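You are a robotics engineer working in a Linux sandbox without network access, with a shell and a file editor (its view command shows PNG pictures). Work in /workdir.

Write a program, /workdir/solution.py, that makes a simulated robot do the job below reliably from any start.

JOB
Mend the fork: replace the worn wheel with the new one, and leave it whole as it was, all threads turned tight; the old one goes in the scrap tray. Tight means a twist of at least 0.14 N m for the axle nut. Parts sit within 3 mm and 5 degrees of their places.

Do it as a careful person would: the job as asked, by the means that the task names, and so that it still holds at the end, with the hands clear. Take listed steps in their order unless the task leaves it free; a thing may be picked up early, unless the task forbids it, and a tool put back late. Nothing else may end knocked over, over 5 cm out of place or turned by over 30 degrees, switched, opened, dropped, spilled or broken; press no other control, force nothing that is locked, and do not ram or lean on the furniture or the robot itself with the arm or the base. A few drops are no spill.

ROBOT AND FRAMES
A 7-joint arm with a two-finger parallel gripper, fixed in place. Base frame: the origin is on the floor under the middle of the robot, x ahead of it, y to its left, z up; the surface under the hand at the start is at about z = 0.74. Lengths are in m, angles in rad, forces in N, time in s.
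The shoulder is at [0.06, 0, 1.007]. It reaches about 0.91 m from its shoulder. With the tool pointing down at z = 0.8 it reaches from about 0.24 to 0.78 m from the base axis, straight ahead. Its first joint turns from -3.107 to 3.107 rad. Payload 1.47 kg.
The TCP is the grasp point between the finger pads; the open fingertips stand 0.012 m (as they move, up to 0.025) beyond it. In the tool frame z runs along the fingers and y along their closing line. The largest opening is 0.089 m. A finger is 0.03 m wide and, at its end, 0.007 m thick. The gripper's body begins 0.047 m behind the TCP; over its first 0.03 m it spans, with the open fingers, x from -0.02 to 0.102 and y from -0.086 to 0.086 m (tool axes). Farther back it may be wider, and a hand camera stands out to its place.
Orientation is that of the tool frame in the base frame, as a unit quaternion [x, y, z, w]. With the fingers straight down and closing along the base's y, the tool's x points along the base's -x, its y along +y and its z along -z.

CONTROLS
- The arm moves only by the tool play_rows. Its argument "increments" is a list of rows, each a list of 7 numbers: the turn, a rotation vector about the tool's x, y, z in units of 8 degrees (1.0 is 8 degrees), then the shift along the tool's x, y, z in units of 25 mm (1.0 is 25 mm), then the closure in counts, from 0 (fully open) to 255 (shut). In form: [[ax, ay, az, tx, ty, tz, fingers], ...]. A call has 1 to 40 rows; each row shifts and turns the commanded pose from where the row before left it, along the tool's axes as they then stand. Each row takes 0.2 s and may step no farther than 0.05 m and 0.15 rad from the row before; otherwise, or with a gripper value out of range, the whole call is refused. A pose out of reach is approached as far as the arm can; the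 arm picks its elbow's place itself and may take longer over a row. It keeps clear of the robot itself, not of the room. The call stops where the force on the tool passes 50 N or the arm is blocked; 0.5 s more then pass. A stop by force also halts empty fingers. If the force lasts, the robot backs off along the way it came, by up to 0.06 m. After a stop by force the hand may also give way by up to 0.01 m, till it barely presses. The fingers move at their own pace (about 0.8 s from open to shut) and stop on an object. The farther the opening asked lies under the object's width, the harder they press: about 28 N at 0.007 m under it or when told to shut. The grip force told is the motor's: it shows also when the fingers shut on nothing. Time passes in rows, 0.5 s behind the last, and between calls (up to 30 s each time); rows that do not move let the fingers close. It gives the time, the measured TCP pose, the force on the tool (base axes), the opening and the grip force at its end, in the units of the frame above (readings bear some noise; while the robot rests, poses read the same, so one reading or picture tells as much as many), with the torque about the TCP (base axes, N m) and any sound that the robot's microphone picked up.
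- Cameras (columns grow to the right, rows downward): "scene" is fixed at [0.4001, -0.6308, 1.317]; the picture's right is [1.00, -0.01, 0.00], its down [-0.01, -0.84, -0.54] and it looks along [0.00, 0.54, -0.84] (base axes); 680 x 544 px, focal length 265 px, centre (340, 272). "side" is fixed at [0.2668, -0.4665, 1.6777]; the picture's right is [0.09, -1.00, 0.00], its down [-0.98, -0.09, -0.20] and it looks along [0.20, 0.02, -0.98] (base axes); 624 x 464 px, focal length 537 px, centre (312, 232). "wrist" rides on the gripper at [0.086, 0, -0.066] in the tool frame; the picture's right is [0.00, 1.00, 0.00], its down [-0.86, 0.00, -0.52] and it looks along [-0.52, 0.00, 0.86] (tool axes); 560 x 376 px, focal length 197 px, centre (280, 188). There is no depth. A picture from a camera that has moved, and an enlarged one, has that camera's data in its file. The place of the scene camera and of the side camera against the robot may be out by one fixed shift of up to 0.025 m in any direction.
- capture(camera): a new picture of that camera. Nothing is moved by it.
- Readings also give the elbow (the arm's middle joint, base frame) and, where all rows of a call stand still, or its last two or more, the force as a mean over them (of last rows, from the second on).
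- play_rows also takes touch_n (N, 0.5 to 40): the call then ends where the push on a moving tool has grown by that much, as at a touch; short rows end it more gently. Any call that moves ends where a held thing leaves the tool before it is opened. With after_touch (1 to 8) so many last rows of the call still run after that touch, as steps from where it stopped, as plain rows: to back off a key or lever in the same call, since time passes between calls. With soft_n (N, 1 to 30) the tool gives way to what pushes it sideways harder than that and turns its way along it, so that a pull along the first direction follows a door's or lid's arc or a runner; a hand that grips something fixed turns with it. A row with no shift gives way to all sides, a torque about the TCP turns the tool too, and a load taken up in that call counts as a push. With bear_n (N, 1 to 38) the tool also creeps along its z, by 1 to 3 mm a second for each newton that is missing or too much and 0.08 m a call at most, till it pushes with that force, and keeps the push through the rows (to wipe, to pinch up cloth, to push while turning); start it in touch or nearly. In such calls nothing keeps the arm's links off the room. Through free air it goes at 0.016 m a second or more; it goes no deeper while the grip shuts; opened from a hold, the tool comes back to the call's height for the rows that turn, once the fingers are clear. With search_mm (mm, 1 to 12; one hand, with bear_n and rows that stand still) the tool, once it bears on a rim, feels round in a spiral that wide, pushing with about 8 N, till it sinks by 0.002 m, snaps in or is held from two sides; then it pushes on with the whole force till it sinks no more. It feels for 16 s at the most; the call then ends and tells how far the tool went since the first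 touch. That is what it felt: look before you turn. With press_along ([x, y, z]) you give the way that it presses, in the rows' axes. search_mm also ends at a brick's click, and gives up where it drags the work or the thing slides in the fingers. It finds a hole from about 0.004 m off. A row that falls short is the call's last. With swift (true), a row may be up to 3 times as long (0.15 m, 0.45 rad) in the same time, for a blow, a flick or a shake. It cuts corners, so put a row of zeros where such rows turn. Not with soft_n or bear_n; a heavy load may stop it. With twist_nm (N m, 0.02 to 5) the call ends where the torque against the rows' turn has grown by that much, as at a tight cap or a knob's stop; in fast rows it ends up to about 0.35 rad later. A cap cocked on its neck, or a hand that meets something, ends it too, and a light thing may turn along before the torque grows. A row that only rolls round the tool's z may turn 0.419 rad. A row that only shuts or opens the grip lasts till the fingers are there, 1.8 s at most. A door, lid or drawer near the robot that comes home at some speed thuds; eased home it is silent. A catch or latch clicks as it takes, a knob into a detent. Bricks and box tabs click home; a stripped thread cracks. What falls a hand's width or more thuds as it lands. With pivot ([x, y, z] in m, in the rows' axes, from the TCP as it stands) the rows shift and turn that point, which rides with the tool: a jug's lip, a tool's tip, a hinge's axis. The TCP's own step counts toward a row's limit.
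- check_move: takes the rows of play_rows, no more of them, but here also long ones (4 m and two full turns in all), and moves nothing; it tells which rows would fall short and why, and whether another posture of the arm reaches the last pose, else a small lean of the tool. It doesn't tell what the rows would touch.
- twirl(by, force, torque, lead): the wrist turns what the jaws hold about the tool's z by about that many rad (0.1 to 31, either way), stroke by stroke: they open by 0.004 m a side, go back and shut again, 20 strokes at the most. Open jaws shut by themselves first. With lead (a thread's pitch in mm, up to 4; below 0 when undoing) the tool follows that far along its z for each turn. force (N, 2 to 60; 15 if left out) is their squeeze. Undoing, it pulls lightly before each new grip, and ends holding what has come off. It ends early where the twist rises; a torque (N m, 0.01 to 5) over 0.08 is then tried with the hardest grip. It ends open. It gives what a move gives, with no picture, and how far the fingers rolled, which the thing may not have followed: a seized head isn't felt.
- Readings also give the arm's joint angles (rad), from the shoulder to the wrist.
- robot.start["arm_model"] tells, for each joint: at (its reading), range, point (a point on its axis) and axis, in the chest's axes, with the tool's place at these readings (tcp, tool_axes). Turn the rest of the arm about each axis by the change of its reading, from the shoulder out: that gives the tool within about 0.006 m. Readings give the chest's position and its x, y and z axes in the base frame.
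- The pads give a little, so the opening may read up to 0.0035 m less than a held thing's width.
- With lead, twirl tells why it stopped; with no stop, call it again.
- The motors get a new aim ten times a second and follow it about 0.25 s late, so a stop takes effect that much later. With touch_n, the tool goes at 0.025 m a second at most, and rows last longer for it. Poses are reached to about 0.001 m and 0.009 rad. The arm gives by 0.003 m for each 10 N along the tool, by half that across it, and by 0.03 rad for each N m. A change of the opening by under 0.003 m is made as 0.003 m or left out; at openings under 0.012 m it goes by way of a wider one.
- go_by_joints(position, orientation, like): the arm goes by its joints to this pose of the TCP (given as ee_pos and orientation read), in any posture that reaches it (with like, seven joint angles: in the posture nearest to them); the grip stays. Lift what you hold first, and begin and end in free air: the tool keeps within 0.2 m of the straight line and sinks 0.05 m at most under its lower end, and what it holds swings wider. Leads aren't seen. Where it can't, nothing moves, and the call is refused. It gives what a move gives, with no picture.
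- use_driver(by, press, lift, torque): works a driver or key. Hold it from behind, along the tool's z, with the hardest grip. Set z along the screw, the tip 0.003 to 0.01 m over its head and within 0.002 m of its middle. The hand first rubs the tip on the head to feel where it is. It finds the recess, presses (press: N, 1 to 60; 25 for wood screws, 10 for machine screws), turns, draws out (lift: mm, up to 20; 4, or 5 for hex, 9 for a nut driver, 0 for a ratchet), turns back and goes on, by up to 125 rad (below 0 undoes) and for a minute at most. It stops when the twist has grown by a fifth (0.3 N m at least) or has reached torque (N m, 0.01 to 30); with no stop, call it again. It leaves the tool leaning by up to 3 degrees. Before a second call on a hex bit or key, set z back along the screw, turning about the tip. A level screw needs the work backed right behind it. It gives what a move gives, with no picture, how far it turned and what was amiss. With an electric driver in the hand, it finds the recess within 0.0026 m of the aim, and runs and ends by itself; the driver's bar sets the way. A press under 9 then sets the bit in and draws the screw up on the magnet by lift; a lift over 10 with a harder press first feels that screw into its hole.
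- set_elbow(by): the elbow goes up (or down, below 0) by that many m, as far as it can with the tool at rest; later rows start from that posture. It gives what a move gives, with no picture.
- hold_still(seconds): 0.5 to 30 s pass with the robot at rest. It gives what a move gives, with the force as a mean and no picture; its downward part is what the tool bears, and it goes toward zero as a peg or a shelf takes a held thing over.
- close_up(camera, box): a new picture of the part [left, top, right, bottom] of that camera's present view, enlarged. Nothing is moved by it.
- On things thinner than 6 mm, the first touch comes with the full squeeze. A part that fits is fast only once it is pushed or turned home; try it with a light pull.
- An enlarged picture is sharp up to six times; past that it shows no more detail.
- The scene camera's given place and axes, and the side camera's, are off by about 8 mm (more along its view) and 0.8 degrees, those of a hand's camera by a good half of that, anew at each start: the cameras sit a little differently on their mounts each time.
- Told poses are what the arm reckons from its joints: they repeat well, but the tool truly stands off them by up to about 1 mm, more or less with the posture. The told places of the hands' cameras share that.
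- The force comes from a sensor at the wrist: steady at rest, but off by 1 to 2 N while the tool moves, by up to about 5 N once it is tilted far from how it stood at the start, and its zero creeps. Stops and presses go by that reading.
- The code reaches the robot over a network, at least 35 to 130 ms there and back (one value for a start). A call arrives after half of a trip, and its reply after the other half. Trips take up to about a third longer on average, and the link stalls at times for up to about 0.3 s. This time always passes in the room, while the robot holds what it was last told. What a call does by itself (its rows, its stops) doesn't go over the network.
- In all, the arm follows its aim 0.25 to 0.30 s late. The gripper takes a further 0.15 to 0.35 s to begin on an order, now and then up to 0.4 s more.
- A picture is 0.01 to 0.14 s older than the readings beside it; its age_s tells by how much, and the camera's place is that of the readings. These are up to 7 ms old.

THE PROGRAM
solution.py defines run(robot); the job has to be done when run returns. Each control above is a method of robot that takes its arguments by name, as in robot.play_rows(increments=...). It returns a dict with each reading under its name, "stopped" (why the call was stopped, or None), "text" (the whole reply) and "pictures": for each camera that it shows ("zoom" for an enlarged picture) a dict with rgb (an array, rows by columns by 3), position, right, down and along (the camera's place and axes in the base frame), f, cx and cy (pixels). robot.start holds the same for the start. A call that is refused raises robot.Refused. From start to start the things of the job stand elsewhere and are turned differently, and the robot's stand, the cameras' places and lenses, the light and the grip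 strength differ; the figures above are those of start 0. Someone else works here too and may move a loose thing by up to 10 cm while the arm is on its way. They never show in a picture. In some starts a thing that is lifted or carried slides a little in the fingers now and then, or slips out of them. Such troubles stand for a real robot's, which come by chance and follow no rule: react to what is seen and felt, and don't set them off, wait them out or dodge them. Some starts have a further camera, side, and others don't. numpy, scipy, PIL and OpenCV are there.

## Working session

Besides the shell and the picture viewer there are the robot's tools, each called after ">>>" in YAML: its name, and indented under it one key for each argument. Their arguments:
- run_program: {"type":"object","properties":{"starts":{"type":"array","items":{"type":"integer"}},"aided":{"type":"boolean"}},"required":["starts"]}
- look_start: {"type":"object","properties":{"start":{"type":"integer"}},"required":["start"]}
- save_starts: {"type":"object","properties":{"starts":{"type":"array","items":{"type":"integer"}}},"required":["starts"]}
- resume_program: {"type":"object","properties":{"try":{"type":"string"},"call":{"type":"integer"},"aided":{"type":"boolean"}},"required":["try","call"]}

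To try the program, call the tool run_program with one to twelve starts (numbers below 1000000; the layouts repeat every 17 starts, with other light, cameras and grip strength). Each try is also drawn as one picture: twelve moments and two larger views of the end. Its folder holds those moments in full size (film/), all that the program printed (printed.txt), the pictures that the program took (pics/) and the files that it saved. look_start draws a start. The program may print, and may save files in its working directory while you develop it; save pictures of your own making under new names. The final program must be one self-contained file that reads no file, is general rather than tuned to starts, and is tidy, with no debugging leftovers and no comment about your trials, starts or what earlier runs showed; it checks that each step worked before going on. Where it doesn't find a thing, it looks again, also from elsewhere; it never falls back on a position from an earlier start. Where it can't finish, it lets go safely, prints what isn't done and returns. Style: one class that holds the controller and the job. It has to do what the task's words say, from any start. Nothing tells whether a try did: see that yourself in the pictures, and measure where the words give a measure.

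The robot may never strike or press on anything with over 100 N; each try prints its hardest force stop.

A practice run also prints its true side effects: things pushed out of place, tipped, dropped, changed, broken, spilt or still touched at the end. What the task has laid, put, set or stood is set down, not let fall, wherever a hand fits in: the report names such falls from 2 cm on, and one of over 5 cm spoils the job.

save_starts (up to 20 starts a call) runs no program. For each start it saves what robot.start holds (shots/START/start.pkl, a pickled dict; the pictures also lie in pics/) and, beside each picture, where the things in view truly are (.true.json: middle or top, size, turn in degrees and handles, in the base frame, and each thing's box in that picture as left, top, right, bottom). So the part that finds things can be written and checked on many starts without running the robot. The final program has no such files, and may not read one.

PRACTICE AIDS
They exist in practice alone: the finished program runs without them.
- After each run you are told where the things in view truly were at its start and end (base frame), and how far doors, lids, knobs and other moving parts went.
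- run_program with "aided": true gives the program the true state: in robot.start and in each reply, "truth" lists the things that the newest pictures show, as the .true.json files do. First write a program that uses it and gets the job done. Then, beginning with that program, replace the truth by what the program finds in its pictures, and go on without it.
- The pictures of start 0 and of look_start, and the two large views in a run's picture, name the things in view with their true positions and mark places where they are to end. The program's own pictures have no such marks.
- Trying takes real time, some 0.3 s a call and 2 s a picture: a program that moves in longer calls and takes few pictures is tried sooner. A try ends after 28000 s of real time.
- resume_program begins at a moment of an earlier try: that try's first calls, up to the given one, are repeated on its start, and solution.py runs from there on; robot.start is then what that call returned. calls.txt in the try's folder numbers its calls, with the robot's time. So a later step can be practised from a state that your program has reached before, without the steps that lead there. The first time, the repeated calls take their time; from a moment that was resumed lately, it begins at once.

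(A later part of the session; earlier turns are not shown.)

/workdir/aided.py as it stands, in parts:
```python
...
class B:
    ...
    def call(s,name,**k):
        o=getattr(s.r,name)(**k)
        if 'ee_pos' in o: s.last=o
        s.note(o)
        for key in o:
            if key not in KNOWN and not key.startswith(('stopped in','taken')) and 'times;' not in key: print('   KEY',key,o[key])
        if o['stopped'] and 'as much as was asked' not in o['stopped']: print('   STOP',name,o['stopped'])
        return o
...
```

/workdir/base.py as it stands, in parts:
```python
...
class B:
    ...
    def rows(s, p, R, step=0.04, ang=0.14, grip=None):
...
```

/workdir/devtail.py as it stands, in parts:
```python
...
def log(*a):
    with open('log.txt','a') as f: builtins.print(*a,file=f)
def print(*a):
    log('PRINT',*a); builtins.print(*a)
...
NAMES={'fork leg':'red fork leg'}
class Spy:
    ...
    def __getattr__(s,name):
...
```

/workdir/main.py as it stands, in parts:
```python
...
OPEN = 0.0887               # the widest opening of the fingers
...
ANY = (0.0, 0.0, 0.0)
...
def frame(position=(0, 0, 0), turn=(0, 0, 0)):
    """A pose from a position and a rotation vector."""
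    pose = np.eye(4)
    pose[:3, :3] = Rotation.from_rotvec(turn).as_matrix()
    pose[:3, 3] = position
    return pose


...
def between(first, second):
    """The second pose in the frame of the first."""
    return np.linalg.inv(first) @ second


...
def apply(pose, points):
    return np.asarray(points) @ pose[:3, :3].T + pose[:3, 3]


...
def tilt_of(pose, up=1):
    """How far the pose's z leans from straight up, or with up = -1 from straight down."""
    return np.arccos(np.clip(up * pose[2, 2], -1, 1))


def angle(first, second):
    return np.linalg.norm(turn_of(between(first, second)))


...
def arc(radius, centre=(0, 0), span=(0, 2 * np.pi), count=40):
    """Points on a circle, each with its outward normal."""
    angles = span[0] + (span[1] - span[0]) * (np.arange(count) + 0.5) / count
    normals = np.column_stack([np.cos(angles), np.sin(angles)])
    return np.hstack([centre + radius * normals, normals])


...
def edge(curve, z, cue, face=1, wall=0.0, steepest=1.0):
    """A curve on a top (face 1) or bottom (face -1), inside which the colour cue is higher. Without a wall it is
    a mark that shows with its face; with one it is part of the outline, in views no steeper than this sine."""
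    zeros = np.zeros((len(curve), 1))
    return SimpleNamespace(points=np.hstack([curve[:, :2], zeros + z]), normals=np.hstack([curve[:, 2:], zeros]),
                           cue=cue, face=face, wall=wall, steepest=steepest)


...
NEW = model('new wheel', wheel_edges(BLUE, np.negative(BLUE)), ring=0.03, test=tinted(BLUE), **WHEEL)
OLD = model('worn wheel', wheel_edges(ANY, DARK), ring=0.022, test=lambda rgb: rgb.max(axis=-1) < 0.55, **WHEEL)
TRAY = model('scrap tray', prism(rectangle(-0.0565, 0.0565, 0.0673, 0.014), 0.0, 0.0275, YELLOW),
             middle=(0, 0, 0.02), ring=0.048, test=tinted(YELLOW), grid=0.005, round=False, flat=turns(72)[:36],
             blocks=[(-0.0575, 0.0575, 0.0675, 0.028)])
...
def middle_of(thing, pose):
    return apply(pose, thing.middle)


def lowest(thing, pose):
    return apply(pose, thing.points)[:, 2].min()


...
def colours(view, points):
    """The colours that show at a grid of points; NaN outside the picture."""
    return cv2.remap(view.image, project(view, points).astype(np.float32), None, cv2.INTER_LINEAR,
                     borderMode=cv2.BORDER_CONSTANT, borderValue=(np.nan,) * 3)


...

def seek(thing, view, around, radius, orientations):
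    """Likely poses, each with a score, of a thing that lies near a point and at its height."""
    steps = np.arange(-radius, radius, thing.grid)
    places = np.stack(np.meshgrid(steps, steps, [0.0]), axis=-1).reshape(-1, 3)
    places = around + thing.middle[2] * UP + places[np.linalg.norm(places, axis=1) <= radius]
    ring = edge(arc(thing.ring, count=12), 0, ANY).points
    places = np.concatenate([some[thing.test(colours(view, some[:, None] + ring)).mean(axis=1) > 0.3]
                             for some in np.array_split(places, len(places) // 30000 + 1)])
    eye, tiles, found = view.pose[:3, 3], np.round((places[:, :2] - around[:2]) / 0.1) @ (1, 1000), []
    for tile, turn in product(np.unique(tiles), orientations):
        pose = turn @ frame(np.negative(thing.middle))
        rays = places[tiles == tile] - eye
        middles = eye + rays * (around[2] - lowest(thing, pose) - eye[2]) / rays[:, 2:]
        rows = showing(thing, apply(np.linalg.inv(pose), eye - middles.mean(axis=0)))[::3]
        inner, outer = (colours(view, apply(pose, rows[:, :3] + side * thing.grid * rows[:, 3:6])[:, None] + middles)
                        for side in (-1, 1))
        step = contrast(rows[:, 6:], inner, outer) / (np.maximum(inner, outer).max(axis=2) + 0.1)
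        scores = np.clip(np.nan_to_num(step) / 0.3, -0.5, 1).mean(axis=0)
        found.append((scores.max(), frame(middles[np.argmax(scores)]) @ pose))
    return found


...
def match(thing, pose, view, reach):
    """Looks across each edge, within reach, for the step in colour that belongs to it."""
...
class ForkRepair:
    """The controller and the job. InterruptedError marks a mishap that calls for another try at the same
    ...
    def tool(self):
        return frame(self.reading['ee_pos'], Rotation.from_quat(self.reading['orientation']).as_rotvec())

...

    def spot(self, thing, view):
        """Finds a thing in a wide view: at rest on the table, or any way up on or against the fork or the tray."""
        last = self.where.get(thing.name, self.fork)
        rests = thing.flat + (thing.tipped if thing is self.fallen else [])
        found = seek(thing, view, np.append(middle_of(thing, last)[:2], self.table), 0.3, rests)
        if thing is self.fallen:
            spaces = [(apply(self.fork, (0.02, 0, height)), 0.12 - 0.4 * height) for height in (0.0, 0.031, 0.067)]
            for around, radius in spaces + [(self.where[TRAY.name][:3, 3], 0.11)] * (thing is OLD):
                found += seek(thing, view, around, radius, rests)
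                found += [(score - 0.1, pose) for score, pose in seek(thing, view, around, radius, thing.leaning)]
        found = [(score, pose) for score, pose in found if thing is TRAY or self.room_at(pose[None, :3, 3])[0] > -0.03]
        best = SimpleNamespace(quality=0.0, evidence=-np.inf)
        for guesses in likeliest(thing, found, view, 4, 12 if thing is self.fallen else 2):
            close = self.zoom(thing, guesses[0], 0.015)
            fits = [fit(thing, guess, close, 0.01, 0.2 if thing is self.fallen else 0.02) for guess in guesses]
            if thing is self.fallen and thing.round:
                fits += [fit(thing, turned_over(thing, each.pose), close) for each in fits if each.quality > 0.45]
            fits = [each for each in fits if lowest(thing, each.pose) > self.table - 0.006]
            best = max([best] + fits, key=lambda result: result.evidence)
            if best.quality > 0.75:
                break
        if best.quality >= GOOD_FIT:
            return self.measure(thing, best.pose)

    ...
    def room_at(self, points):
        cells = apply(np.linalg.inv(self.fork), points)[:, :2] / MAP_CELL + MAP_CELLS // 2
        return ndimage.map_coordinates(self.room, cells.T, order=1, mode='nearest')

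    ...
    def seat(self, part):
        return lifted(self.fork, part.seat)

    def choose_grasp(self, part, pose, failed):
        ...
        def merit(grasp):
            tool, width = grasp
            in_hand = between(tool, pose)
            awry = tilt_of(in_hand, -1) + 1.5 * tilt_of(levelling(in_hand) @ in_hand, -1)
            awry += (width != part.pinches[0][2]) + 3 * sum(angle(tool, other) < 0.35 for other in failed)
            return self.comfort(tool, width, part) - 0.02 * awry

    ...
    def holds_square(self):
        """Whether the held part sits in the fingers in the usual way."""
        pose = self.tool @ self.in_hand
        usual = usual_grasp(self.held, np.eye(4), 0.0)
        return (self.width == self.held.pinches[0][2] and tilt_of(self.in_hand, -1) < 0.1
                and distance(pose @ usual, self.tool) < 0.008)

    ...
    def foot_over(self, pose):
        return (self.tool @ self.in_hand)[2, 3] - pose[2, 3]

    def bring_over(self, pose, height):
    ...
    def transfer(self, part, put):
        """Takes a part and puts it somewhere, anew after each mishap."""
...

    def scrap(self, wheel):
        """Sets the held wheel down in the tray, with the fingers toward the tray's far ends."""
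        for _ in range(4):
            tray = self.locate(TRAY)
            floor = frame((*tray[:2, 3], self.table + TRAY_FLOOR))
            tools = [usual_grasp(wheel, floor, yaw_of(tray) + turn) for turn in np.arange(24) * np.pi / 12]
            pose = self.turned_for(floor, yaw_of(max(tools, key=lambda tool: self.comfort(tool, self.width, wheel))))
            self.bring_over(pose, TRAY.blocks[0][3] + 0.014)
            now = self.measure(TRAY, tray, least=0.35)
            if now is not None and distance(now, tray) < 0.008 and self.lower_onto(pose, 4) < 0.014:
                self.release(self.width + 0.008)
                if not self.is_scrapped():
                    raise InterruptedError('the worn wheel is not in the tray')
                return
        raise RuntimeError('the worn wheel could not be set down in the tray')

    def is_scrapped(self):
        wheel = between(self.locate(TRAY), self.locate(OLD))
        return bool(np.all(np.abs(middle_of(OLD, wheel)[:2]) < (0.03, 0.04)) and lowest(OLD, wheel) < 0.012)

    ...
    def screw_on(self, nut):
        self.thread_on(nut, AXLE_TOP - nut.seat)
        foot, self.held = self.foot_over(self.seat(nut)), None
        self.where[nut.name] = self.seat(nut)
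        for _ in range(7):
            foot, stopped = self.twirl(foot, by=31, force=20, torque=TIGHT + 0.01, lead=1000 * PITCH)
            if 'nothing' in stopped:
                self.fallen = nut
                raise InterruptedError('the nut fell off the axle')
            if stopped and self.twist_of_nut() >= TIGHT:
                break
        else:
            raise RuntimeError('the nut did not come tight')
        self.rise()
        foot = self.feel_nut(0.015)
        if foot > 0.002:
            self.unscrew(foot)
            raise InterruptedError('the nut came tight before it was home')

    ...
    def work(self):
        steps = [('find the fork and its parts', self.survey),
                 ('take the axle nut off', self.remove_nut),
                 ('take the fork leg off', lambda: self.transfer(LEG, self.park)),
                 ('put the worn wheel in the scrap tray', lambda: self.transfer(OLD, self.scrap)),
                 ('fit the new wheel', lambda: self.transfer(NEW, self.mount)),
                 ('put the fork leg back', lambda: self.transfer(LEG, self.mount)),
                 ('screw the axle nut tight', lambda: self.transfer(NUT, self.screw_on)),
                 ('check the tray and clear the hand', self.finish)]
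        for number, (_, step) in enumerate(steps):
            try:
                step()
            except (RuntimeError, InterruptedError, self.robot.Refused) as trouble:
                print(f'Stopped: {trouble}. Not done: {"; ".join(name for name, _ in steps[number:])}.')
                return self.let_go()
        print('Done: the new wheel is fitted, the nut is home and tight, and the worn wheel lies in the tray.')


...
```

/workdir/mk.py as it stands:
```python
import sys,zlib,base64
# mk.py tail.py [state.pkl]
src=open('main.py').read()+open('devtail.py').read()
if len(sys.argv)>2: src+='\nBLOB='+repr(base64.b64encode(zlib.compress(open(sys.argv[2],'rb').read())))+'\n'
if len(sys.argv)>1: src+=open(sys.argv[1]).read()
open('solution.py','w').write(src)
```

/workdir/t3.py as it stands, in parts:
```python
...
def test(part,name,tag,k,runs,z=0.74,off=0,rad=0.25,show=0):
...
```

View /workdir/my/m.png

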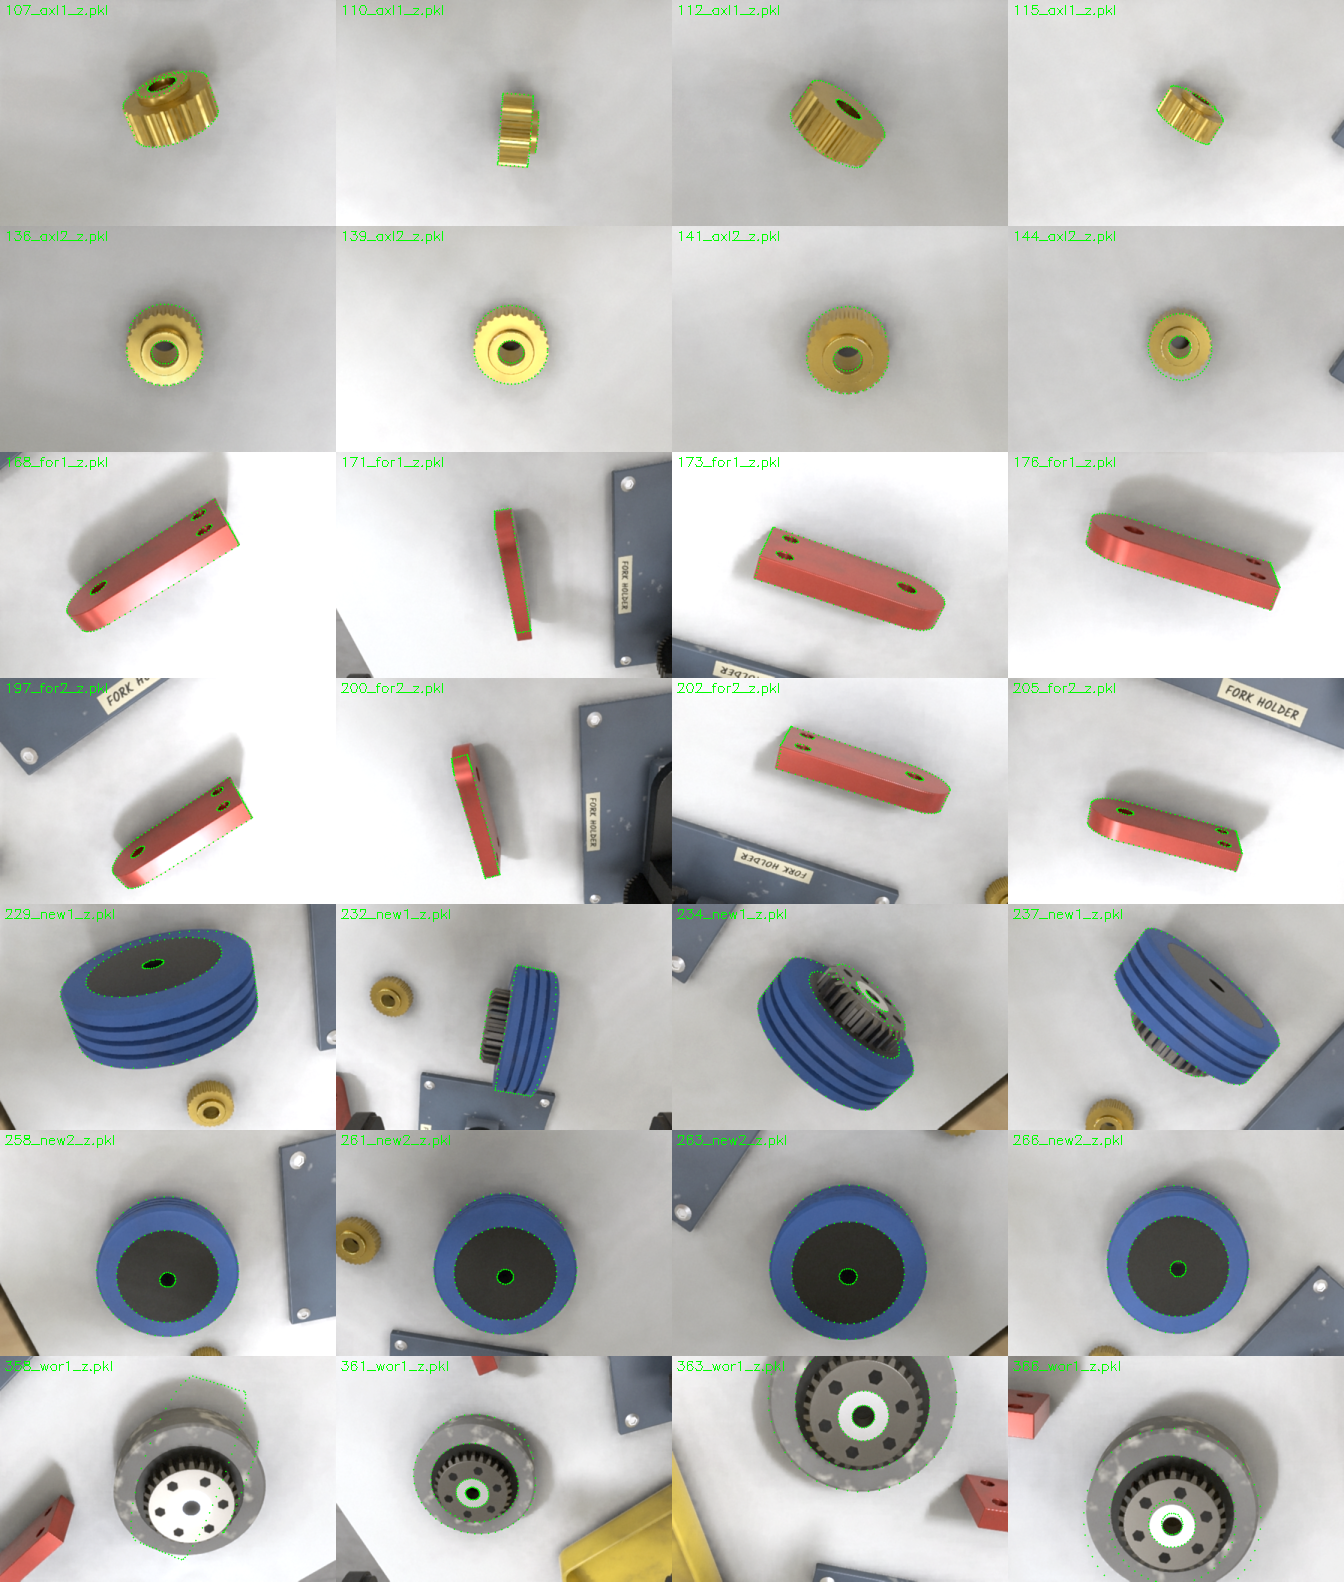

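```bash
cd /workdir && python - <<'EOF'
s=open('main.py').read()
def rep(a,b,n=1):
    global s
    assert s.count(a)==n,(a,s.count(a))
    s=s.replace(a,b)
rep('''def seek(thing, view, around, radius, orientations):''','''def ring_of(thing):
    return edge(arc(thing.ring, count=12), 0, ANY).points


def has_colour(thing, view, rings):
    """For each ring of points, whether enough of it shows in the thing's colour."""
    return thing.test(colours(view, rings)).mean(axis=1) > 0.3


def seek(thing, view, around, radius, orientations):''')
rep('''    ring = edge(arc(thing.ring, count=12), 0, ANY).points
    places = np.concatenate([some[thing.test(colours(view, some[:, None] + ring)).mean(axis=1) > 0.3]
''','''    places = np.concatenate([some[has_colour(thing, view, some[:, None] + ring_of(thing))]
''')
rep('''        last = self.where.get(thing.name, self.fork)
        rests = thing.flat + (thing.tipped if thing is self.fallen else [])
        found = seek(thing, view, np.append(middle_of(thing, last)[:2], self.table), 0.3, rests)
''','''        rests = thing.flat + (thing.tipped if thing is self.fallen else [])
        found = seek(thing, view, np.append(self.tool[:2, 3], self.table), 0.3, rests)
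''')
rep('''        found = [(score, pose) for score, pose in found if thing is TRAY or self.room_at(pose[None, :3, 3])[0] > -0.03]
''','''        found = [(score, pose) for score, pose in found if self.may_be(thing, pose, view)]
''')
rep('''    def spot(self, thing, view):''','''    def may_be(self, thing, pose, view):
        """Rules out lookalikes: parts beyond this table, and the new wheel in place of the worn one."""
        if thing is OLD and has_colour(NEW, view, apply(pose, NEW.middle + ring_of(NEW))[None])[0]:
            return False
        return thing is TRAY or self.room_at(pose[None, :3, 3])[0] > -0.03

    def spot(self, thing, view):''')
rep('''            fits = [each for each in fits if lowest(thing, each.pose) > self.table - 0.006]
''','''            fits = [each for each in fits if lowest(thing, each.pose) > self.table - 0.006
                    and self.may_be(thing, each.pose, close)]
''')
rep('''        return (self.tool @ self.in_hand)[2, 3] - pose[2, 3]
''','''        return lowest(self.held, self.tool @ self.in_hand) - lowest(self.held, pose)
''')
rep('''            awry += (width != part.pinches[0][2]) + 3 * sum(angle(tool, other) < 0.35 for other in failed)
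''','''            awry += 0.5 * (tilt_of(in_hand, -1) > 0.1) + (width != part.pinches[0][2])
            awry += 3 * sum(angle(tool, other) < 0.35 for other in failed)
''')
rep('''    def scrap(self, wheel):''','''    def remove_wheel(self):
        try:
            self.transfer(OLD, self.scrap)
        except RuntimeError:
            if self.held or not self.is_scrapped():
                raise

    def scrap(self, wheel):''')
rep("lambda: self.transfer(OLD, self.scrap)),","self.remove_wheel),")
rep('''        foot, self.held = self.foot_over(self.seat(nut)), None
''','''        foot = self.foot_over(self.seat(nut))
        self.held = None
''')
open('main.py','w').write(s)
EOF
cat > chaos.py <<'EOF'

# ---- practice harness: lets go of the held part at random moments, to exercise the recovery code
import random
P_DROP, MAX_DROPS, ONLY = 0.45, 6, None
class Dropper(Spy):
    def play_rows(s, **k):
        j=s.j; rows=k['increments']; call=Spy.__getattr__(s,'play_rows')
        if not j.held: s.left=None
        elif s.left is None:
            fresh=j.tool[2,3]-j.table>0.045
            go=s.drops<MAX_DROPS and (ONLY is None or j.held.name in ONLY) and s.rng.random()<P_DROP*(1.6 if fresh else 1)*(0.3 if not j.holds_square() else 1)
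            s.left=s.rng.randrange(3,26) if go else 10**6
        if j.held and 'bear_n' not in k and np.abs(np.array(rows)[:,:6]).sum()>0:
            n=s.left; s.left-=len(rows)
            if s.left<0:
                n=max(n,1); c=int(max(0,255*(1-(j.width+0.02)/OPEN)))
                z=j.tool[2,3]-0.025*np.sum(np.array(rows)[:n,5]); s.left=10**6
                if z>j.table+0.055 and z>j.tool[2,3]-0.02:
                    s.drops+=1; n=min(n,len(rows)-1)
                    o=call(**dict(k,increments=rows[:n]+[r[:6]+[c] for r in rows[n:n+3]]))
                    call(increments=[[0,0,0,0,0,0,c]]*3)
                    o=call(increments=[[0,0,0,0,0,0,min(255,j.closure+12)]])
                    t=s.T.get(NAMES.get(j.held.name,j.held.name))
                    log('DROP',s.n,j.held.name,'from',between(j.fork,frame(o['ee_pos']))[:3,3]*1000,'to',apply(np.linalg.inv(j.fork),t['centre'])*1000,'tilt',t['tilt'])
                    o['stopped']='dropped'
                    return o
        return call(**k)
def run(robot):
    s=Dropper(robot); s.drops=0; s.left=None; s.rng=random.Random(int(robot.start['pictures']['wrist']['rgb'].sum())); s.j=ForkRepair(s)
    try: s.j.work()
    except Exception: log(traceback.format_exc()); raise
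    log('END',s.n,s.t,time.process_time(),'elbow',s.low)
EOF
cat > lg.py <<'EOF'
import sys,glob,re
# lg.py runprefix : compact story of each run
for d in sorted(glob.glob(f'runs/{sys.argv[1]}*')):
    L=open(d+'/log.txt').read().split('\n'); print('#',d[5:]); nn=0
    for l in L:
        if re.match(r'  spot \d+ None',l): nn+=1; continue
        if re.match(r'DROP|PRINT (?!Done|.*slipped)|END|Traceback|\w*Error|  spot',l) or ('stop' in l and not re.search('asked|come off|sank',l)):
            l=re.sub(r'; the commanded pose[^\[]*',' ',l); l=re.sub(r'(\d)\.\d(?=[ \]])',r'\1',l); l=re.sub(' +',' ',l)
            print('  ',(f'({nn} none)' if nn else '')+l[:120]); nn=0
EOF
python mk.py chaos.py
```

```text
(no output)
```

>>> run_program:
  starts: [66,67,68,69,70,71,72,73]
  aided: true

```text
start 66: the program ran to its end; ended at 390 s after 146 calls; force stops 0; side effects: none; picture: runs/024_start66/film.png
truly, at the start (base frame, m): new wheel middle [0.385, 0.55, 0.757], turned -145.0 degrees; red fork leg middle [0.47, 0.408, 0.812], turned -90.0 degrees; axle nut middle [0.47, 0.43, 0.824], turned -90.0 degrees; worn wheel middle [0.47, 0.43, 0.789], turned -90.0 degrees; scrap tray top [0.461, 0.241, 0.744], turned -103.0 degrees; scrap tray middle [0.461, 0.241, 0.754], turned -103.0 degrees; fork leaflet middle [0.709, 0.308, 0.873], turned -104.0 degrees
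truly, at the end (base frame, m): new wheel middle [0.385, 0.55, 0.757], turned -145.0 degrees; red fork leg middle [0.47, 0.408, 0.812], turned -90.0 degrees; axle nut middle [0.507, 0.819, 0.753], turned -91.0 degrees; worn wheel middle [0.47, 0.43, 0.789], turned -90.0 degrees; scrap tray top [0.461, 0.241, 0.744], turned -103.0 degrees; scrap tray middle [0.461, 0.241, 0.754], turned -103.0 degrees; fork leaflet middle [0.709, 0.308, 0.873], turned -104.0 degrees
Trying again: the axle nut slipped out of the fingers.
Stopped: the axle nut was not found. Not done: take the axle nut off; take the fork leg off; put the worn wheel in the scrap tray; fit the new wheel; put the fork leg back; screw the axle nut tight; check the tray and clear the hand.

start 67: the program ran to its end; ended at 803 s after 289 calls; force stops 0; side effects: none; picture: runs/024_start67/film.png
truly, at the start (base frame, m): new wheel middle [0.498, -0.221, 0.757], turned -77.0 degrees; red fork leg middle [0.47, -0.392, 0.812], turned -90.0 degrees; axle nut middle [0.47, -0.37, 0.824], turned -90.0 degrees; worn wheel middle [0.47, -0.37, 0.789], turned -90.0 degrees; scrap tray top [0.334, -0.513, 0.744], turned -62.0 degrees; shaft nut middle [0.36, -0.015, 0.747], turned -90.0 degrees; roller bearing middle [0.445, -0.02, 0.744], turned 71.0 degrees
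truly, at the end (base frame, m): new wheel middle [0.47, -0.37, 0.789], turned 8.0 degrees; red fork leg middle [0.47, -0.392, 0.812], turned -90.0 degrees; axle nut middle [0.47, -0.37, 0.824], turned 85.0 degrees; worn wheel middle [0.333, -0.514, 0.761], turned -96.0 degrees; scrap tray top [0.333, -0.513, 0.744], turned -62.0 degrees; scrap tray middle [0.333, -0.513, 0.754], turned -62.0 degrees; fork leaflet middle [0.726, -0.444, 0.873], turned -108.0 degrees
Trying again: the axle nut slipped out of the fingers.
Trying again: the fork leg slipped out of the fingers.
Trying again: the fork leg slipped out of the fingers.
Trying again: the fork leg slipped out of the fingers.
Trying again: the fork leg slipped out of the fingers.
Done: the new wheel is fitted, the nut is home and tight, and the worn wheel lies in the tray.

start 68: the program ran to its end; ended at 801 s after 273 calls; force stops 0; side effects: none; picture: runs/024_start68/film.png
truly, at the start (base frame, m): new wheel middle [0.554, -0.234, 0.757], turned -13.0 degrees; red fork leg middle [0.47, -0.392, 0.812], turned -90.0 degrees; axle nut middle [0.47, -0.37, 0.824], turned -90.0 degrees; worn wheel middle [0.47, -0.37, 0.789], turned -90.0 degrees; scrap tray top [0.436, -0.581, 0.744], turned -68.0 degrees
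truly, at the end (base frame, m): new wheel middle [0.471, -0.37, 0.789], turned -13.0 degrees; red fork leg middle [0.47, -0.392, 0.812], turned -90.0 degrees; axle nut middle [0.47, -0.37, 0.824], turned 110.0 degrees; worn wheel middle [0.433, -0.583, 0.761], turned -2.0 degrees; scrap tray top [0.434, -0.583, 0.744], turned -67.0 degrees; scrap tray middle [0.434, -0.583, 0.754], turned -67.0 degrees; fork leaflet middle [0.803, -0.428, 0.873], turned -85.0 degrees
Trying again: the fork leg slipped out of the fingers.
Trying again: the worn wheel slipped out of the fingers.
Trying again: the new wheel slipped out of the fingers.
Done: the new wheel is fitted, the nut is home and tight, and the worn wheel lies in the tray.

start 69: the program ran to its end; ended at 1178 s after 455 calls; force stops 0; side effects: sf bald was dropped, not set down; picture: runs/024_start69/film.png
truly, at the start (base frame, m): new wheel middle [0.366, -0.179, 0.757], turned 135.0 degrees; red fork leg middle [0.47, -0.392, 0.812], turned -90.0 degrees; axle nut middle [0.47, -0.37, 0.824], turned -90.0 degrees; worn wheel middle [0.47, -0.37, 0.789], turned -90.0 degrees; scrap tray top [0.336, -0.537, 0.744], turned -101.0 degrees; shaft nut middle [0.36, -0.015, 0.747], turned -90.0 degrees; roller bearing middle [0.445, -0.02, 0.744], turned 71.0 degrees; belt pulley middle [0.375, 0.065, 0.748], turned -90.0 degrees; orange star wheel middle [0.495, 0.055, 0.747], turned 2.0 degrees; roller shaft middle [0.46, 0.18, 0.83], turned -90.0 degrees
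truly, at the end (base frame, m): new wheel middle [0.47, -0.37, 0.789], turned -81.0 degrees; red fork leg middle [0.47, -0.392, 0.812], turned -90.0 degrees; axle nut middle [0.47, -0.37, 0.824], turned 83.0 degrees; worn wheel middle [0.336, -0.54, 0.761], turned 126.0 degrees; scrap tray top [0.337, -0.531, 0.744], turned -98.0 degrees; scrap tray middle [0.337, -0.531, 0.754], turned -98.0 degrees
Trying again: the worn wheel slipped out of the fingers.
Trying again: the worn wheel slipped out of the fingers.
Trying again: the worn wheel slipped out of the fingers.
Trying again: the worn wheel slipped out of the fingers.
Trying again: the worn wheel slipped out of the fingers.
Done: the new wheel is fitted, the nut is home and tight, and the worn wheel lies in the tray.

start 70: the program ran to its end; ended at 1170 s after 759 calls; force stops 0; side effects: none; picture: runs/024_start70/film.png
truly, at the start (base frame, m): new wheel middle [0.267, 0.523, 0.757], turned 92.0 degrees; red fork leg middle [0.397, 0.409, 0.812], turned -45.0 degrees; axle nut middle [0.382, 0.424, 0.824], turned -45.0 degrees; worn wheel middle [0.382, 0.424, 0.789], turned -45.0 degrees; scrap tray top [0.49, 0.231, 0.744], turned -48.0 degrees; scrap tray middle [0.49, 0.231, 0.754], turned -48.0 degrees
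truly, at the end (base frame, m): new wheel middle [0.382, 0.424, 0.789], turned 75.0 degrees; red fork leg middle [0.398, 0.409, 0.812], turned -45.0 degrees; axle nut middle [0.333, 0.282, 0.747], turned -53.0 degrees; worn wheel middle [0.491, 0.23, 0.761], turned -78.0 degrees; scrap tray top [0.49, 0.231, 0.744], turned -48.0 degrees; scrap tray middle [0.49, 0.231, 0.754], turned -48.0 degrees; fork leaflet middle [0.581, 0.513, 0.873], turned -46.0 degrees
Trying again: the axle nut slipped out of the fingers.
Trying again: the axle nut slipped out of the fingers.
Trying again: the axle nut slipped out of the fingers.
Trying again: the axle nut slipped out of the fingers.
Trying again: the axle nut slipped out of the fingers.
Stopped: no place was found to set the axle nut down. Not done: screw the axle nut tight; check the tray and clear the hand.

start 71: the program ran to its end; ended at 796 s after 289 calls; force stops 0; side effects: none; picture: runs/024_start71/film.png
truly, at the start (base frame, m): new wheel middle [0.198, 0.596, 0.757], turned -54.0 degrees; red fork leg middle [0.342, 0.52, 0.812], turned 0.0 degrees; axle nut middle [0.32, 0.52, 0.824], turned 0.0 degrees; worn wheel middle [0.32, 0.52, 0.789], turned 0.0 degrees; scrap tray top [0.548, 0.5, 0.744], turned -18.0 degrees; scrap tray middle [0.548, 0.5, 0.754], turned -18.0 degrees
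truly, at the end (base frame, m): new wheel middle [0.32, 0.52, 0.789], turned 31.0 degrees; red fork leg middle [0.342, 0.52, 0.812], turned 0.0 degrees; axle nut middle [0.32, 0.52, 0.824], turned -30.0 degrees; worn wheel middle [0.55, 0.5, 0.761], turned 13.0 degrees; scrap tray top [0.548, 0.5, 0.744], turned -18.0 degrees; scrap tray middle [0.548, 0.5, 0.754], turned -18.0 degrees; fork leaflet middle [0.382, 0.839, 0.873], turned 3.0 degrees
Trying again: the axle nut slipped out of the fingers.
Trying again: the fork leg slipped out of the fingers.
Trying again: the new wheel slipped out of the fingers.
Trying again: the new wheel slipped out of the fingers.
Done: the new wheel is fitted, the nut is home and tight, and the worn wheel lies in the tray.

start 72: the program ran to its end; ended at 1002 s after 410 calls; force stops 0; side effects: none; picture: runs/024_start72/film.png
truly, at the start (base frame, m): new wheel middle [0.105, 0.603, 0.757], turned 10.0 degrees; red fork leg middle [0.242, 0.52, 0.812], turned 0.0 degrees; axle nut middle [0.22, 0.52, 0.824], turned 0.0 degrees; worn wheel middle [0.22, 0.52, 0.789], turned 0.0 degrees; scrap tray top [0.397, 0.478, 0.744], turned -5.0 degrees; roller shaft middle [-0.33, 0.51, 0.83], turned 0.0 degrees; roller bearing middle [-0.13, 0.495, 0.744], turned 161.0 degrees; shaft nut middle [-0.135, 0.41, 0.747], turned 0.0 degrees; orange star wheel middle [-0.205, 0.545, 0.747], turned 92.0 degrees; belt pulley middle [-0.215, 0.425, 0.748], turned 0.0 degrees; roller leaflet middle [-0.33, 0.799, 0.873], turned 0.0 degrees
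truly, at the end (base frame, m): new wheel middle [0.221, 0.52, 0.789], turned 93.0 degrees; red fork leg middle [0.242, 0.52, 0.812], turned 0.0 degrees; axle nut middle [0.22, 0.52, 0.824], turned -3.0 degrees; worn wheel middle [0.398, 0.477, 0.761], turned 144.0 degrees; scrap tray top [0.396, 0.478, 0.744], turned -5.0 degrees; scrap tray middle [0.396, 0.478, 0.754], turned -5.0 degrees; fork leaflet middle [0.344, 0.788, 0.873], turned -8.0 degrees
Trying again: the worn wheel slipped out of the fingers.
Trying again: the worn wheel slipped out of the fingers.
Trying again: the worn wheel slipped out of the fingers.
Trying again: the worn wheel slipped out of the fingers.
Trying again: the new wheel slipped out of the fingers.
Trying again: the new wheel slipped out of the fingers.
Trying again: the new wheel slipped out of the fingers.
Done: the new wheel is fitted, the nut is home and tight, and the worn wheel lies in the tray.

start 73: the program ran to its end; ended at 904 s after 351 calls; force stops 0; side effects: sf bald was dropped, not set down; picture: runs/024_start73/film.png
truly, at the start (base frame, m): new wheel middle [0.226, 0.336, 0.757], turned -55.0 degrees; red fork leg middle [0.442, 0.52, 0.812], turned 0.0 degrees; axle nut middle [0.42, 0.52, 0.824], turned 0.0 degrees; worn wheel middle [0.42, 0.52, 0.789], turned 0.0 degrees; scrap tray top [0.648, 0.472, 0.744], turned 8.0 degrees
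truly, at the end (base frame, m): new wheel middle [0.42, 0.52, 0.789], turned 91.0 degrees; red fork leg middle [0.442, 0.52, 0.812], turned 0.0 degrees; axle nut middle [0.42, 0.52, 0.824], turned 130.0 degrees; worn wheel middle [0.651, 0.474, 0.761], turned 3.0 degrees; scrap tray top [0.649, 0.473, 0.744], turned 7.0 degrees; scrap tray middle [0.649, 0.473, 0.754], turned 7.0 degrees; fork leaflet middle [0.491, 0.814, 0.873], turned 11.0 degrees
Trying again: the fork leg slipped out of the fingers.
Trying again: the fork leg slipped out of the fingers.
Trying again: the worn wheel slipped out of the fingers.
Trying again: the worn wheel slipped out of the fingers.
Trying again: the fork leg slipped out of the fingers.
Trying again: the axle nut slipped out of the fingers.
Done: the new wheel is fitted, the nut is home and tight, and the worn wheel lies in the tray.
```

```bash
cd /workdir && python lg.py 024
```

```text
# 024_start66
   DROP 29 axle nut from [-43 11 135] to [-389 37. 13] tilt 90
   (3 none) spot 52 [109 -45. 43] y-14 t90 cpu2.6
   (15 none)PRINT Stopped: the axle nut was not found. Not done: take the axle nut off; take the fork leg off; put the worn wheel in
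   END 146 390 56.50879786 elbow 1.1951
# 024_start67
   DROP 33 axle nut from [-110 -74 110] to [-104 -70 7. ] tilt 0
    spot 38 [-102 -71 0. ] y-90 t0 cpu2.5
   DROP 71 fork leg from [ -19 -134 135] to [ -40 -174. 5. ] tilt 0
   (1 none) spot 82 [ -49 -154 0. ] y-66 t0 cpu0.8
   DROP 94 fork leg from [ -39 -174 134] to [ -44 -175 5. ] tilt 0
    spot 99 [ -55 -158 0. ] y-56 t0 cpu0.7
   DROP 111 fork leg from [ -43 -177 119] to [ -19 -164 5. ] tilt 0
    spot 116 [ -34 -149 0. ] y-40 t0 cpu0.7
   DROP 201 fork leg from [ -20 -134 124] to [ -31 -128. 5. ] tilt 0
    spot 206 [ -49 -137 0. ] y25 t0 cpu2.2
   END 289 803 24.754968365 elbow 1.2101
# 024_start68
   DROP 53 fork leg from [ -4 -119 101] to [ -13 -152 5. ] tilt 0
    spot 58 [ -33 -144 0. ] y-20 t0 cpu0.6
   DROP 92 worn wheel from [216 -35 140] to [188 -26 33. ] tilt 20
   (1 none) spot 103 [183 -28 17] y30 t20 cpu9.5
    spot 120 [184 -28 17. ] y49 t19 cpu4.9
   DROP 184 new wheel from [-135 83 70] to [-135 82 17. ] tilt 0
    spot 189 [-134 82 -0. ] y90 t0 cpu0.4
   END 273 801 35.013694329 elbow 1.057
# 024_start69
   DROP 70 worn wheel from [ 0 0 91] to [ 0 0 49] tilt 0
    spot 78 [ 0 -0 31] y89 t0 cpu10.5
   DROP 92 worn wheel from [ 170 -134 139] to [ 160 -112 33] tilt 19
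    spot 96 [ 154 -112. 16] y-29 t18 cpu5.5
   DROP 108 worn wheel from [ 161 -114 72] to [ 157 -111 33] tilt 19
    spot 113 [ 152. -111 17] y-29 t18 cpu6.3
   DROP 125 worn wheel from [ 158 -114 115] to [ 155 -114 21] tilt 0
    spot 130 [ 155 -115 4] y89 t0 cpu5.3
    spot 143 [ 155 -115 4] y89 t0 cpu5.2
    spot 156 [ 155 -115 4] y89 t0 cpu4.9
    spot 169 [ 154. -116 4] y-90 t0 cpu5.7
    spot 182 [ 154. -116 4] y-90 t0 cpu5.6
    spot 195 [ 154 -116 4] y89 t0 cpu6.3
    spot 208 [ 154 -116 4] y-90 t0 cpu6.0
    spot 221 [ 154 -116 4] y89 t0 cpu5.7
   DROP 235 worn wheel from [ 159 -121 140] to [ 155 -118 21] tilt 0
    spot 239 [ 155 -118 4] y-90 t0 cpu5.7
    spot 252 [ 156 -118 4] y-90 t0 cpu5.7
    spot 265 [ 156 -118 4] y89 t0 cpu6.0
    spot 278 [ 157. -118 4] y-90 t0 cpu6.1
    spot 291 [ 157 -118 4] y-90 t0 cpu6.0
    spot 304 [ 158 -117 4] y89 t0 cpu4.7
    spot 317 [ 158 -117 4] y89 t0 cpu5.1
    spot 330 [ 158 -116 4] y89 t0 cpu5.7
    spot 393 [-106 -128 0. ] y3 t0 cpu0.3
   END 455 1178 131.57073861 elbow 1.12
# 024_start70
   DROP 31 axle nut from [ -49 -120 115] to [-48. -85 7] tilt 180
    spot 36 [-47 -85. 13. ] y-135 t180 cpu1.4
    spot 63 [-140 -123 12] y-0 t90 cpu2.5
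    spot 90 [-139 -120 -0. ] y44 t0 cpu2.7
   DROP 102 axle nut from [-140 -120 105] to [-144 -89 7] tilt 180
    spot 107 [-145 -89 13. ] y-135 t180 cpu1.4
    spot 136 [ 3 -134 13] y-29 t90 cpu2.1
    spot 159 [ -8 -150 0. ] y44 t0 cpu1.6
   DROP 680 axle nut from [-10 -24 134] to [-20 -45 13] tilt 0
    spot 685 [-19 -45 3] y-135 t0 cpu3.0
   DROP 697 axle nut from [-23 -54 169] to [ 37 -228 13] tilt 90
    spot 702 [ 38 -222. 13. ] y179 t90 cpu2.0
   DROP 714 axle nut from [ 36 -236 91] to [ 37 -227 13] tilt 90
    spot 719 [ 38 -220 12] y179 t90 cpu1.4
   PRINT Stopped: no place was found to set the axle nut down. Not done: screw the axle nut tight; check the tray and clear
   END 759 1169 61.037734125 elbow 0.978
# 024_start71
   DROP 29 axle nut from [-97 -27 135] to [-82 7 7. ] tilt 180
    spot 34 [-80 7 13] y-179 t180 cpu2.8
    spot 60 [ -0 -123 12] y175 t90 cpu1.5
    spot 83 [ -18 -121 0. ] y-179 t0 cpu1.7
   DROP 115 fork leg from [ 23 0 126] to [21 0 72. ] tilt 1
    spot 120 [ 1 0 68] y-0 t3 cpu15.4
   DROP 181 new wheel from [-121 75 95] to [-131 73 17. ] tilt 0
    spot 186 [-130 73 -0. ] y0 t0 cpu0.3
   DROP 198 new wheel from [-131. 73 95] to [-141 75 17. ] tilt 0
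    spot 203 [-140 75 -0. ] y0 t0 cpu0.3
   END 289 795 40.180137176 elbow 1.093
# 024_start72
    stop 66 play_rows 15 stopped in row 16: the held thing left the tool [0.2192, 0.52, 0.8668] [-0.1, -0.5, -0]
    spot 71 [-17 -12 104] y-3 t90 cpu9.3
    spot 82 [-26. 11 108] y-178 t90 cpu10.2
    spot 96 [-28 9 105] y1 t90 cpu9.3
    spot 106 [-28 8 107] y-0 t90 cpu11.2
    spot 120 [68 0 44] y0 t20 cpu11.1
    spot 131 [ 0 0 31] y0 t0 cpu7.2
    stop 141 play_rows 15 stopped in row 9: the held thing left the tool [0.2193, 0.5198, 0.8356] [0.1, -0.3, -0]
   DROP 143 worn wheel from [-0 0 95] to [ 0 0 48] tilt 0
    spot 149 [-57 -0 66. ] y89 t90 cpu9.5
   (1 none) spot 170 [10 65. 98] y-179 t90 cpu7.3
    spot 182 [ 0 -0 31] y0 t0 cpu10.1
   DROP 194 worn wheel from [ -0. 0 134] to [ 0 0 48] tilt 0
    spot 200 [-0. -0 31] y0 t0 cpu11.0
   DROP 212 worn wheel from [-1 -0 82] to [ 0 0 48] tilt 0
    spot 217 [-20 10 109] y-179 t90 cpu9.8
    spot 229 [105 11 43] y40 t130 cpu9.0
    spot 244 [-0 -0. 30] y0 t0 cpu6.9
   DROP 285 new wheel from [-114 82 135] to [-115 89 16] tilt 0
    spot 290 [-115 88 -0. ] y0 t0 cpu0.3
   DROP 302 new wheel from [-116 89. 135] to [-114 71 16] tilt 0
    spot 307 [-115 70 -0. ] y0 t0 cpu0.3
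   DROP 319 new wheel from [-116 70 135] to [-133 72 16] tilt 0
    spot 324 [-133 71 -0. ] y0 t0 cpu0.3
   END 410 1002 151.345303823 elbow 1.1669
# 024_start73
   DROP 48 fork leg from [ 23 0 121] to [22. -0 72] tilt 1
    spot 53 [ 1 0 70] y-0 t4 cpu14.1
   DROP 66 fork leg from [ -5 -120 135. ] to [-11 -96 5] tilt 0
    spot 71 [-31 -88 0. ] y-23 t0 cpu4.9
   DROP 105 worn wheel from [233 -46 139] to [243 -49 21] tilt 0
    spot 109 [244 -49 4] y179 t0 cpu4.1
   DROP 142 worn wheel from [ 104 -149 81. ] to [ 104 -154 17] tilt 0
    spot 147 [ 105. -155 0] y-0 t0 cpu8.4
    spot 176 [231 -48. 4] y179 t0 cpu3.2
   DROP 214 fork leg from [ -4 -119 80] to [ -12. -116 5] tilt 0
    spot 219 [ -33. -117 0. ] y3 t0 cpu3.1
   DROP 253 axle nut from [-109 0 116] to [-100 34. 7] tilt 180
    spot 258 [-100 33 13. ] y179 t180 cpu1.1
    spot 285 [-109 -78 12] y-0 t90 cpu2.2
    spot 311 [-109. -39 -0. ] y-0 t0 cpu2.4
   END 351 904 66.781750303 elbow 1.0221
```

```bash
cd /workdir && grep -nE "^==|PRINT|DROP" runs/024_start70/log.txt | cut -c1-100; sed -n '/spot 159/,/transfer fork leg park/p' runs/024_start70/log.txt | cut -c1-150 | head -40
```

```text
1:== 0 0s survey 
9:== 17 37s unscrew 
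14:== 25 239s transfer axle nut park
17:DROP 31 axle nut from [ -49.5 -120.5  115.8] to [-48.  -85.9   7.7] tilt 180
18:PRINT Trying again: the axle nut slipped out of the fingers.
45:DROP 102 axle nut from [-140.7 -120.6  105.4] to [-144.9  -89.1    7.7] tilt 180
46:PRINT Trying again: the axle nut slipped out of the fingers.
77:== 176 506s transfer fork leg park
87:== 196 531s transfer worn wheel scrap
101:== 226 568s transfer new wheel mount
223:== 642 997s transfer fork leg mount
234:== 664 1026s transfer axle nut screw_on
240:DROP 680 axle nut from [-10.2 -24.5 134.9] to [-20.3 -45.7  13.7] tilt 0
241:PRINT Trying again: the axle nut slipped out of the fingers.
248:DROP 697 axle nut from [-23.5 -54.1 169.5] to [  37.1 -228.3   13.7] tilt 90
249:PRINT Trying again: the axle nut slipped out of the fingers.
256:DROP 714 axle nut from [  36.7 -236.5   91.1] to [  37.8 -227.6   13.7] tilt 90
257:PRINT Trying again: the axle nut slipped out of the fingers.
273:PRINT Stopped: no place was found to set the axle nut down. Not done: screw the axle nut tight; 
  spot 159 [  -8.2 -150.2    0. ] y44.8 t0.0 cpu1.6
  choose_grasp 159 [  -8.2 -150.2   27.3] y175.5 t180.0 0.0257 cpu0.1
  measure 164 axle nut q0.99 [  -9.4 -150.3    0.6] y44.8 t0.0 err [-1.5  0.  -0.6] true tilt 0
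  measure 166 axle nut q0.99 [  -9.7 -150.3    0.5] y44.8 t0.0 err [-1.8  0.  -0.7] true tilt 0
  inhand 168 q0.99 [-0.4  0.1  0.2] t0.2 0.0261 F [0.2, 0.2, 0.2] err [-1.2  0.2 -1.1] true tilt 1
  parking_pose 169 [ -49.8 -119.6   -0. ] y49.8 t0.0 cpu0.4
  inhand 171 q0.95 [-0.7 -0.6 -0.1] t0.3 0.0261 F [0.6, 0.2, 0.1] err [-0.8 -0.3 -1. ] true tilt 0
  inhand 173 q0.95 [-0.9 -0.9 -0.8] t0.6 0.0261 F [0.3, 0.3, -0.2] err [ 0.6 -0.  -1.7] true tilt 0
  lower 174 -0.8 off [-0.1 -0.5] [0.3, 0.2, 0.6]
== 176 506s transfer fork leg park
```

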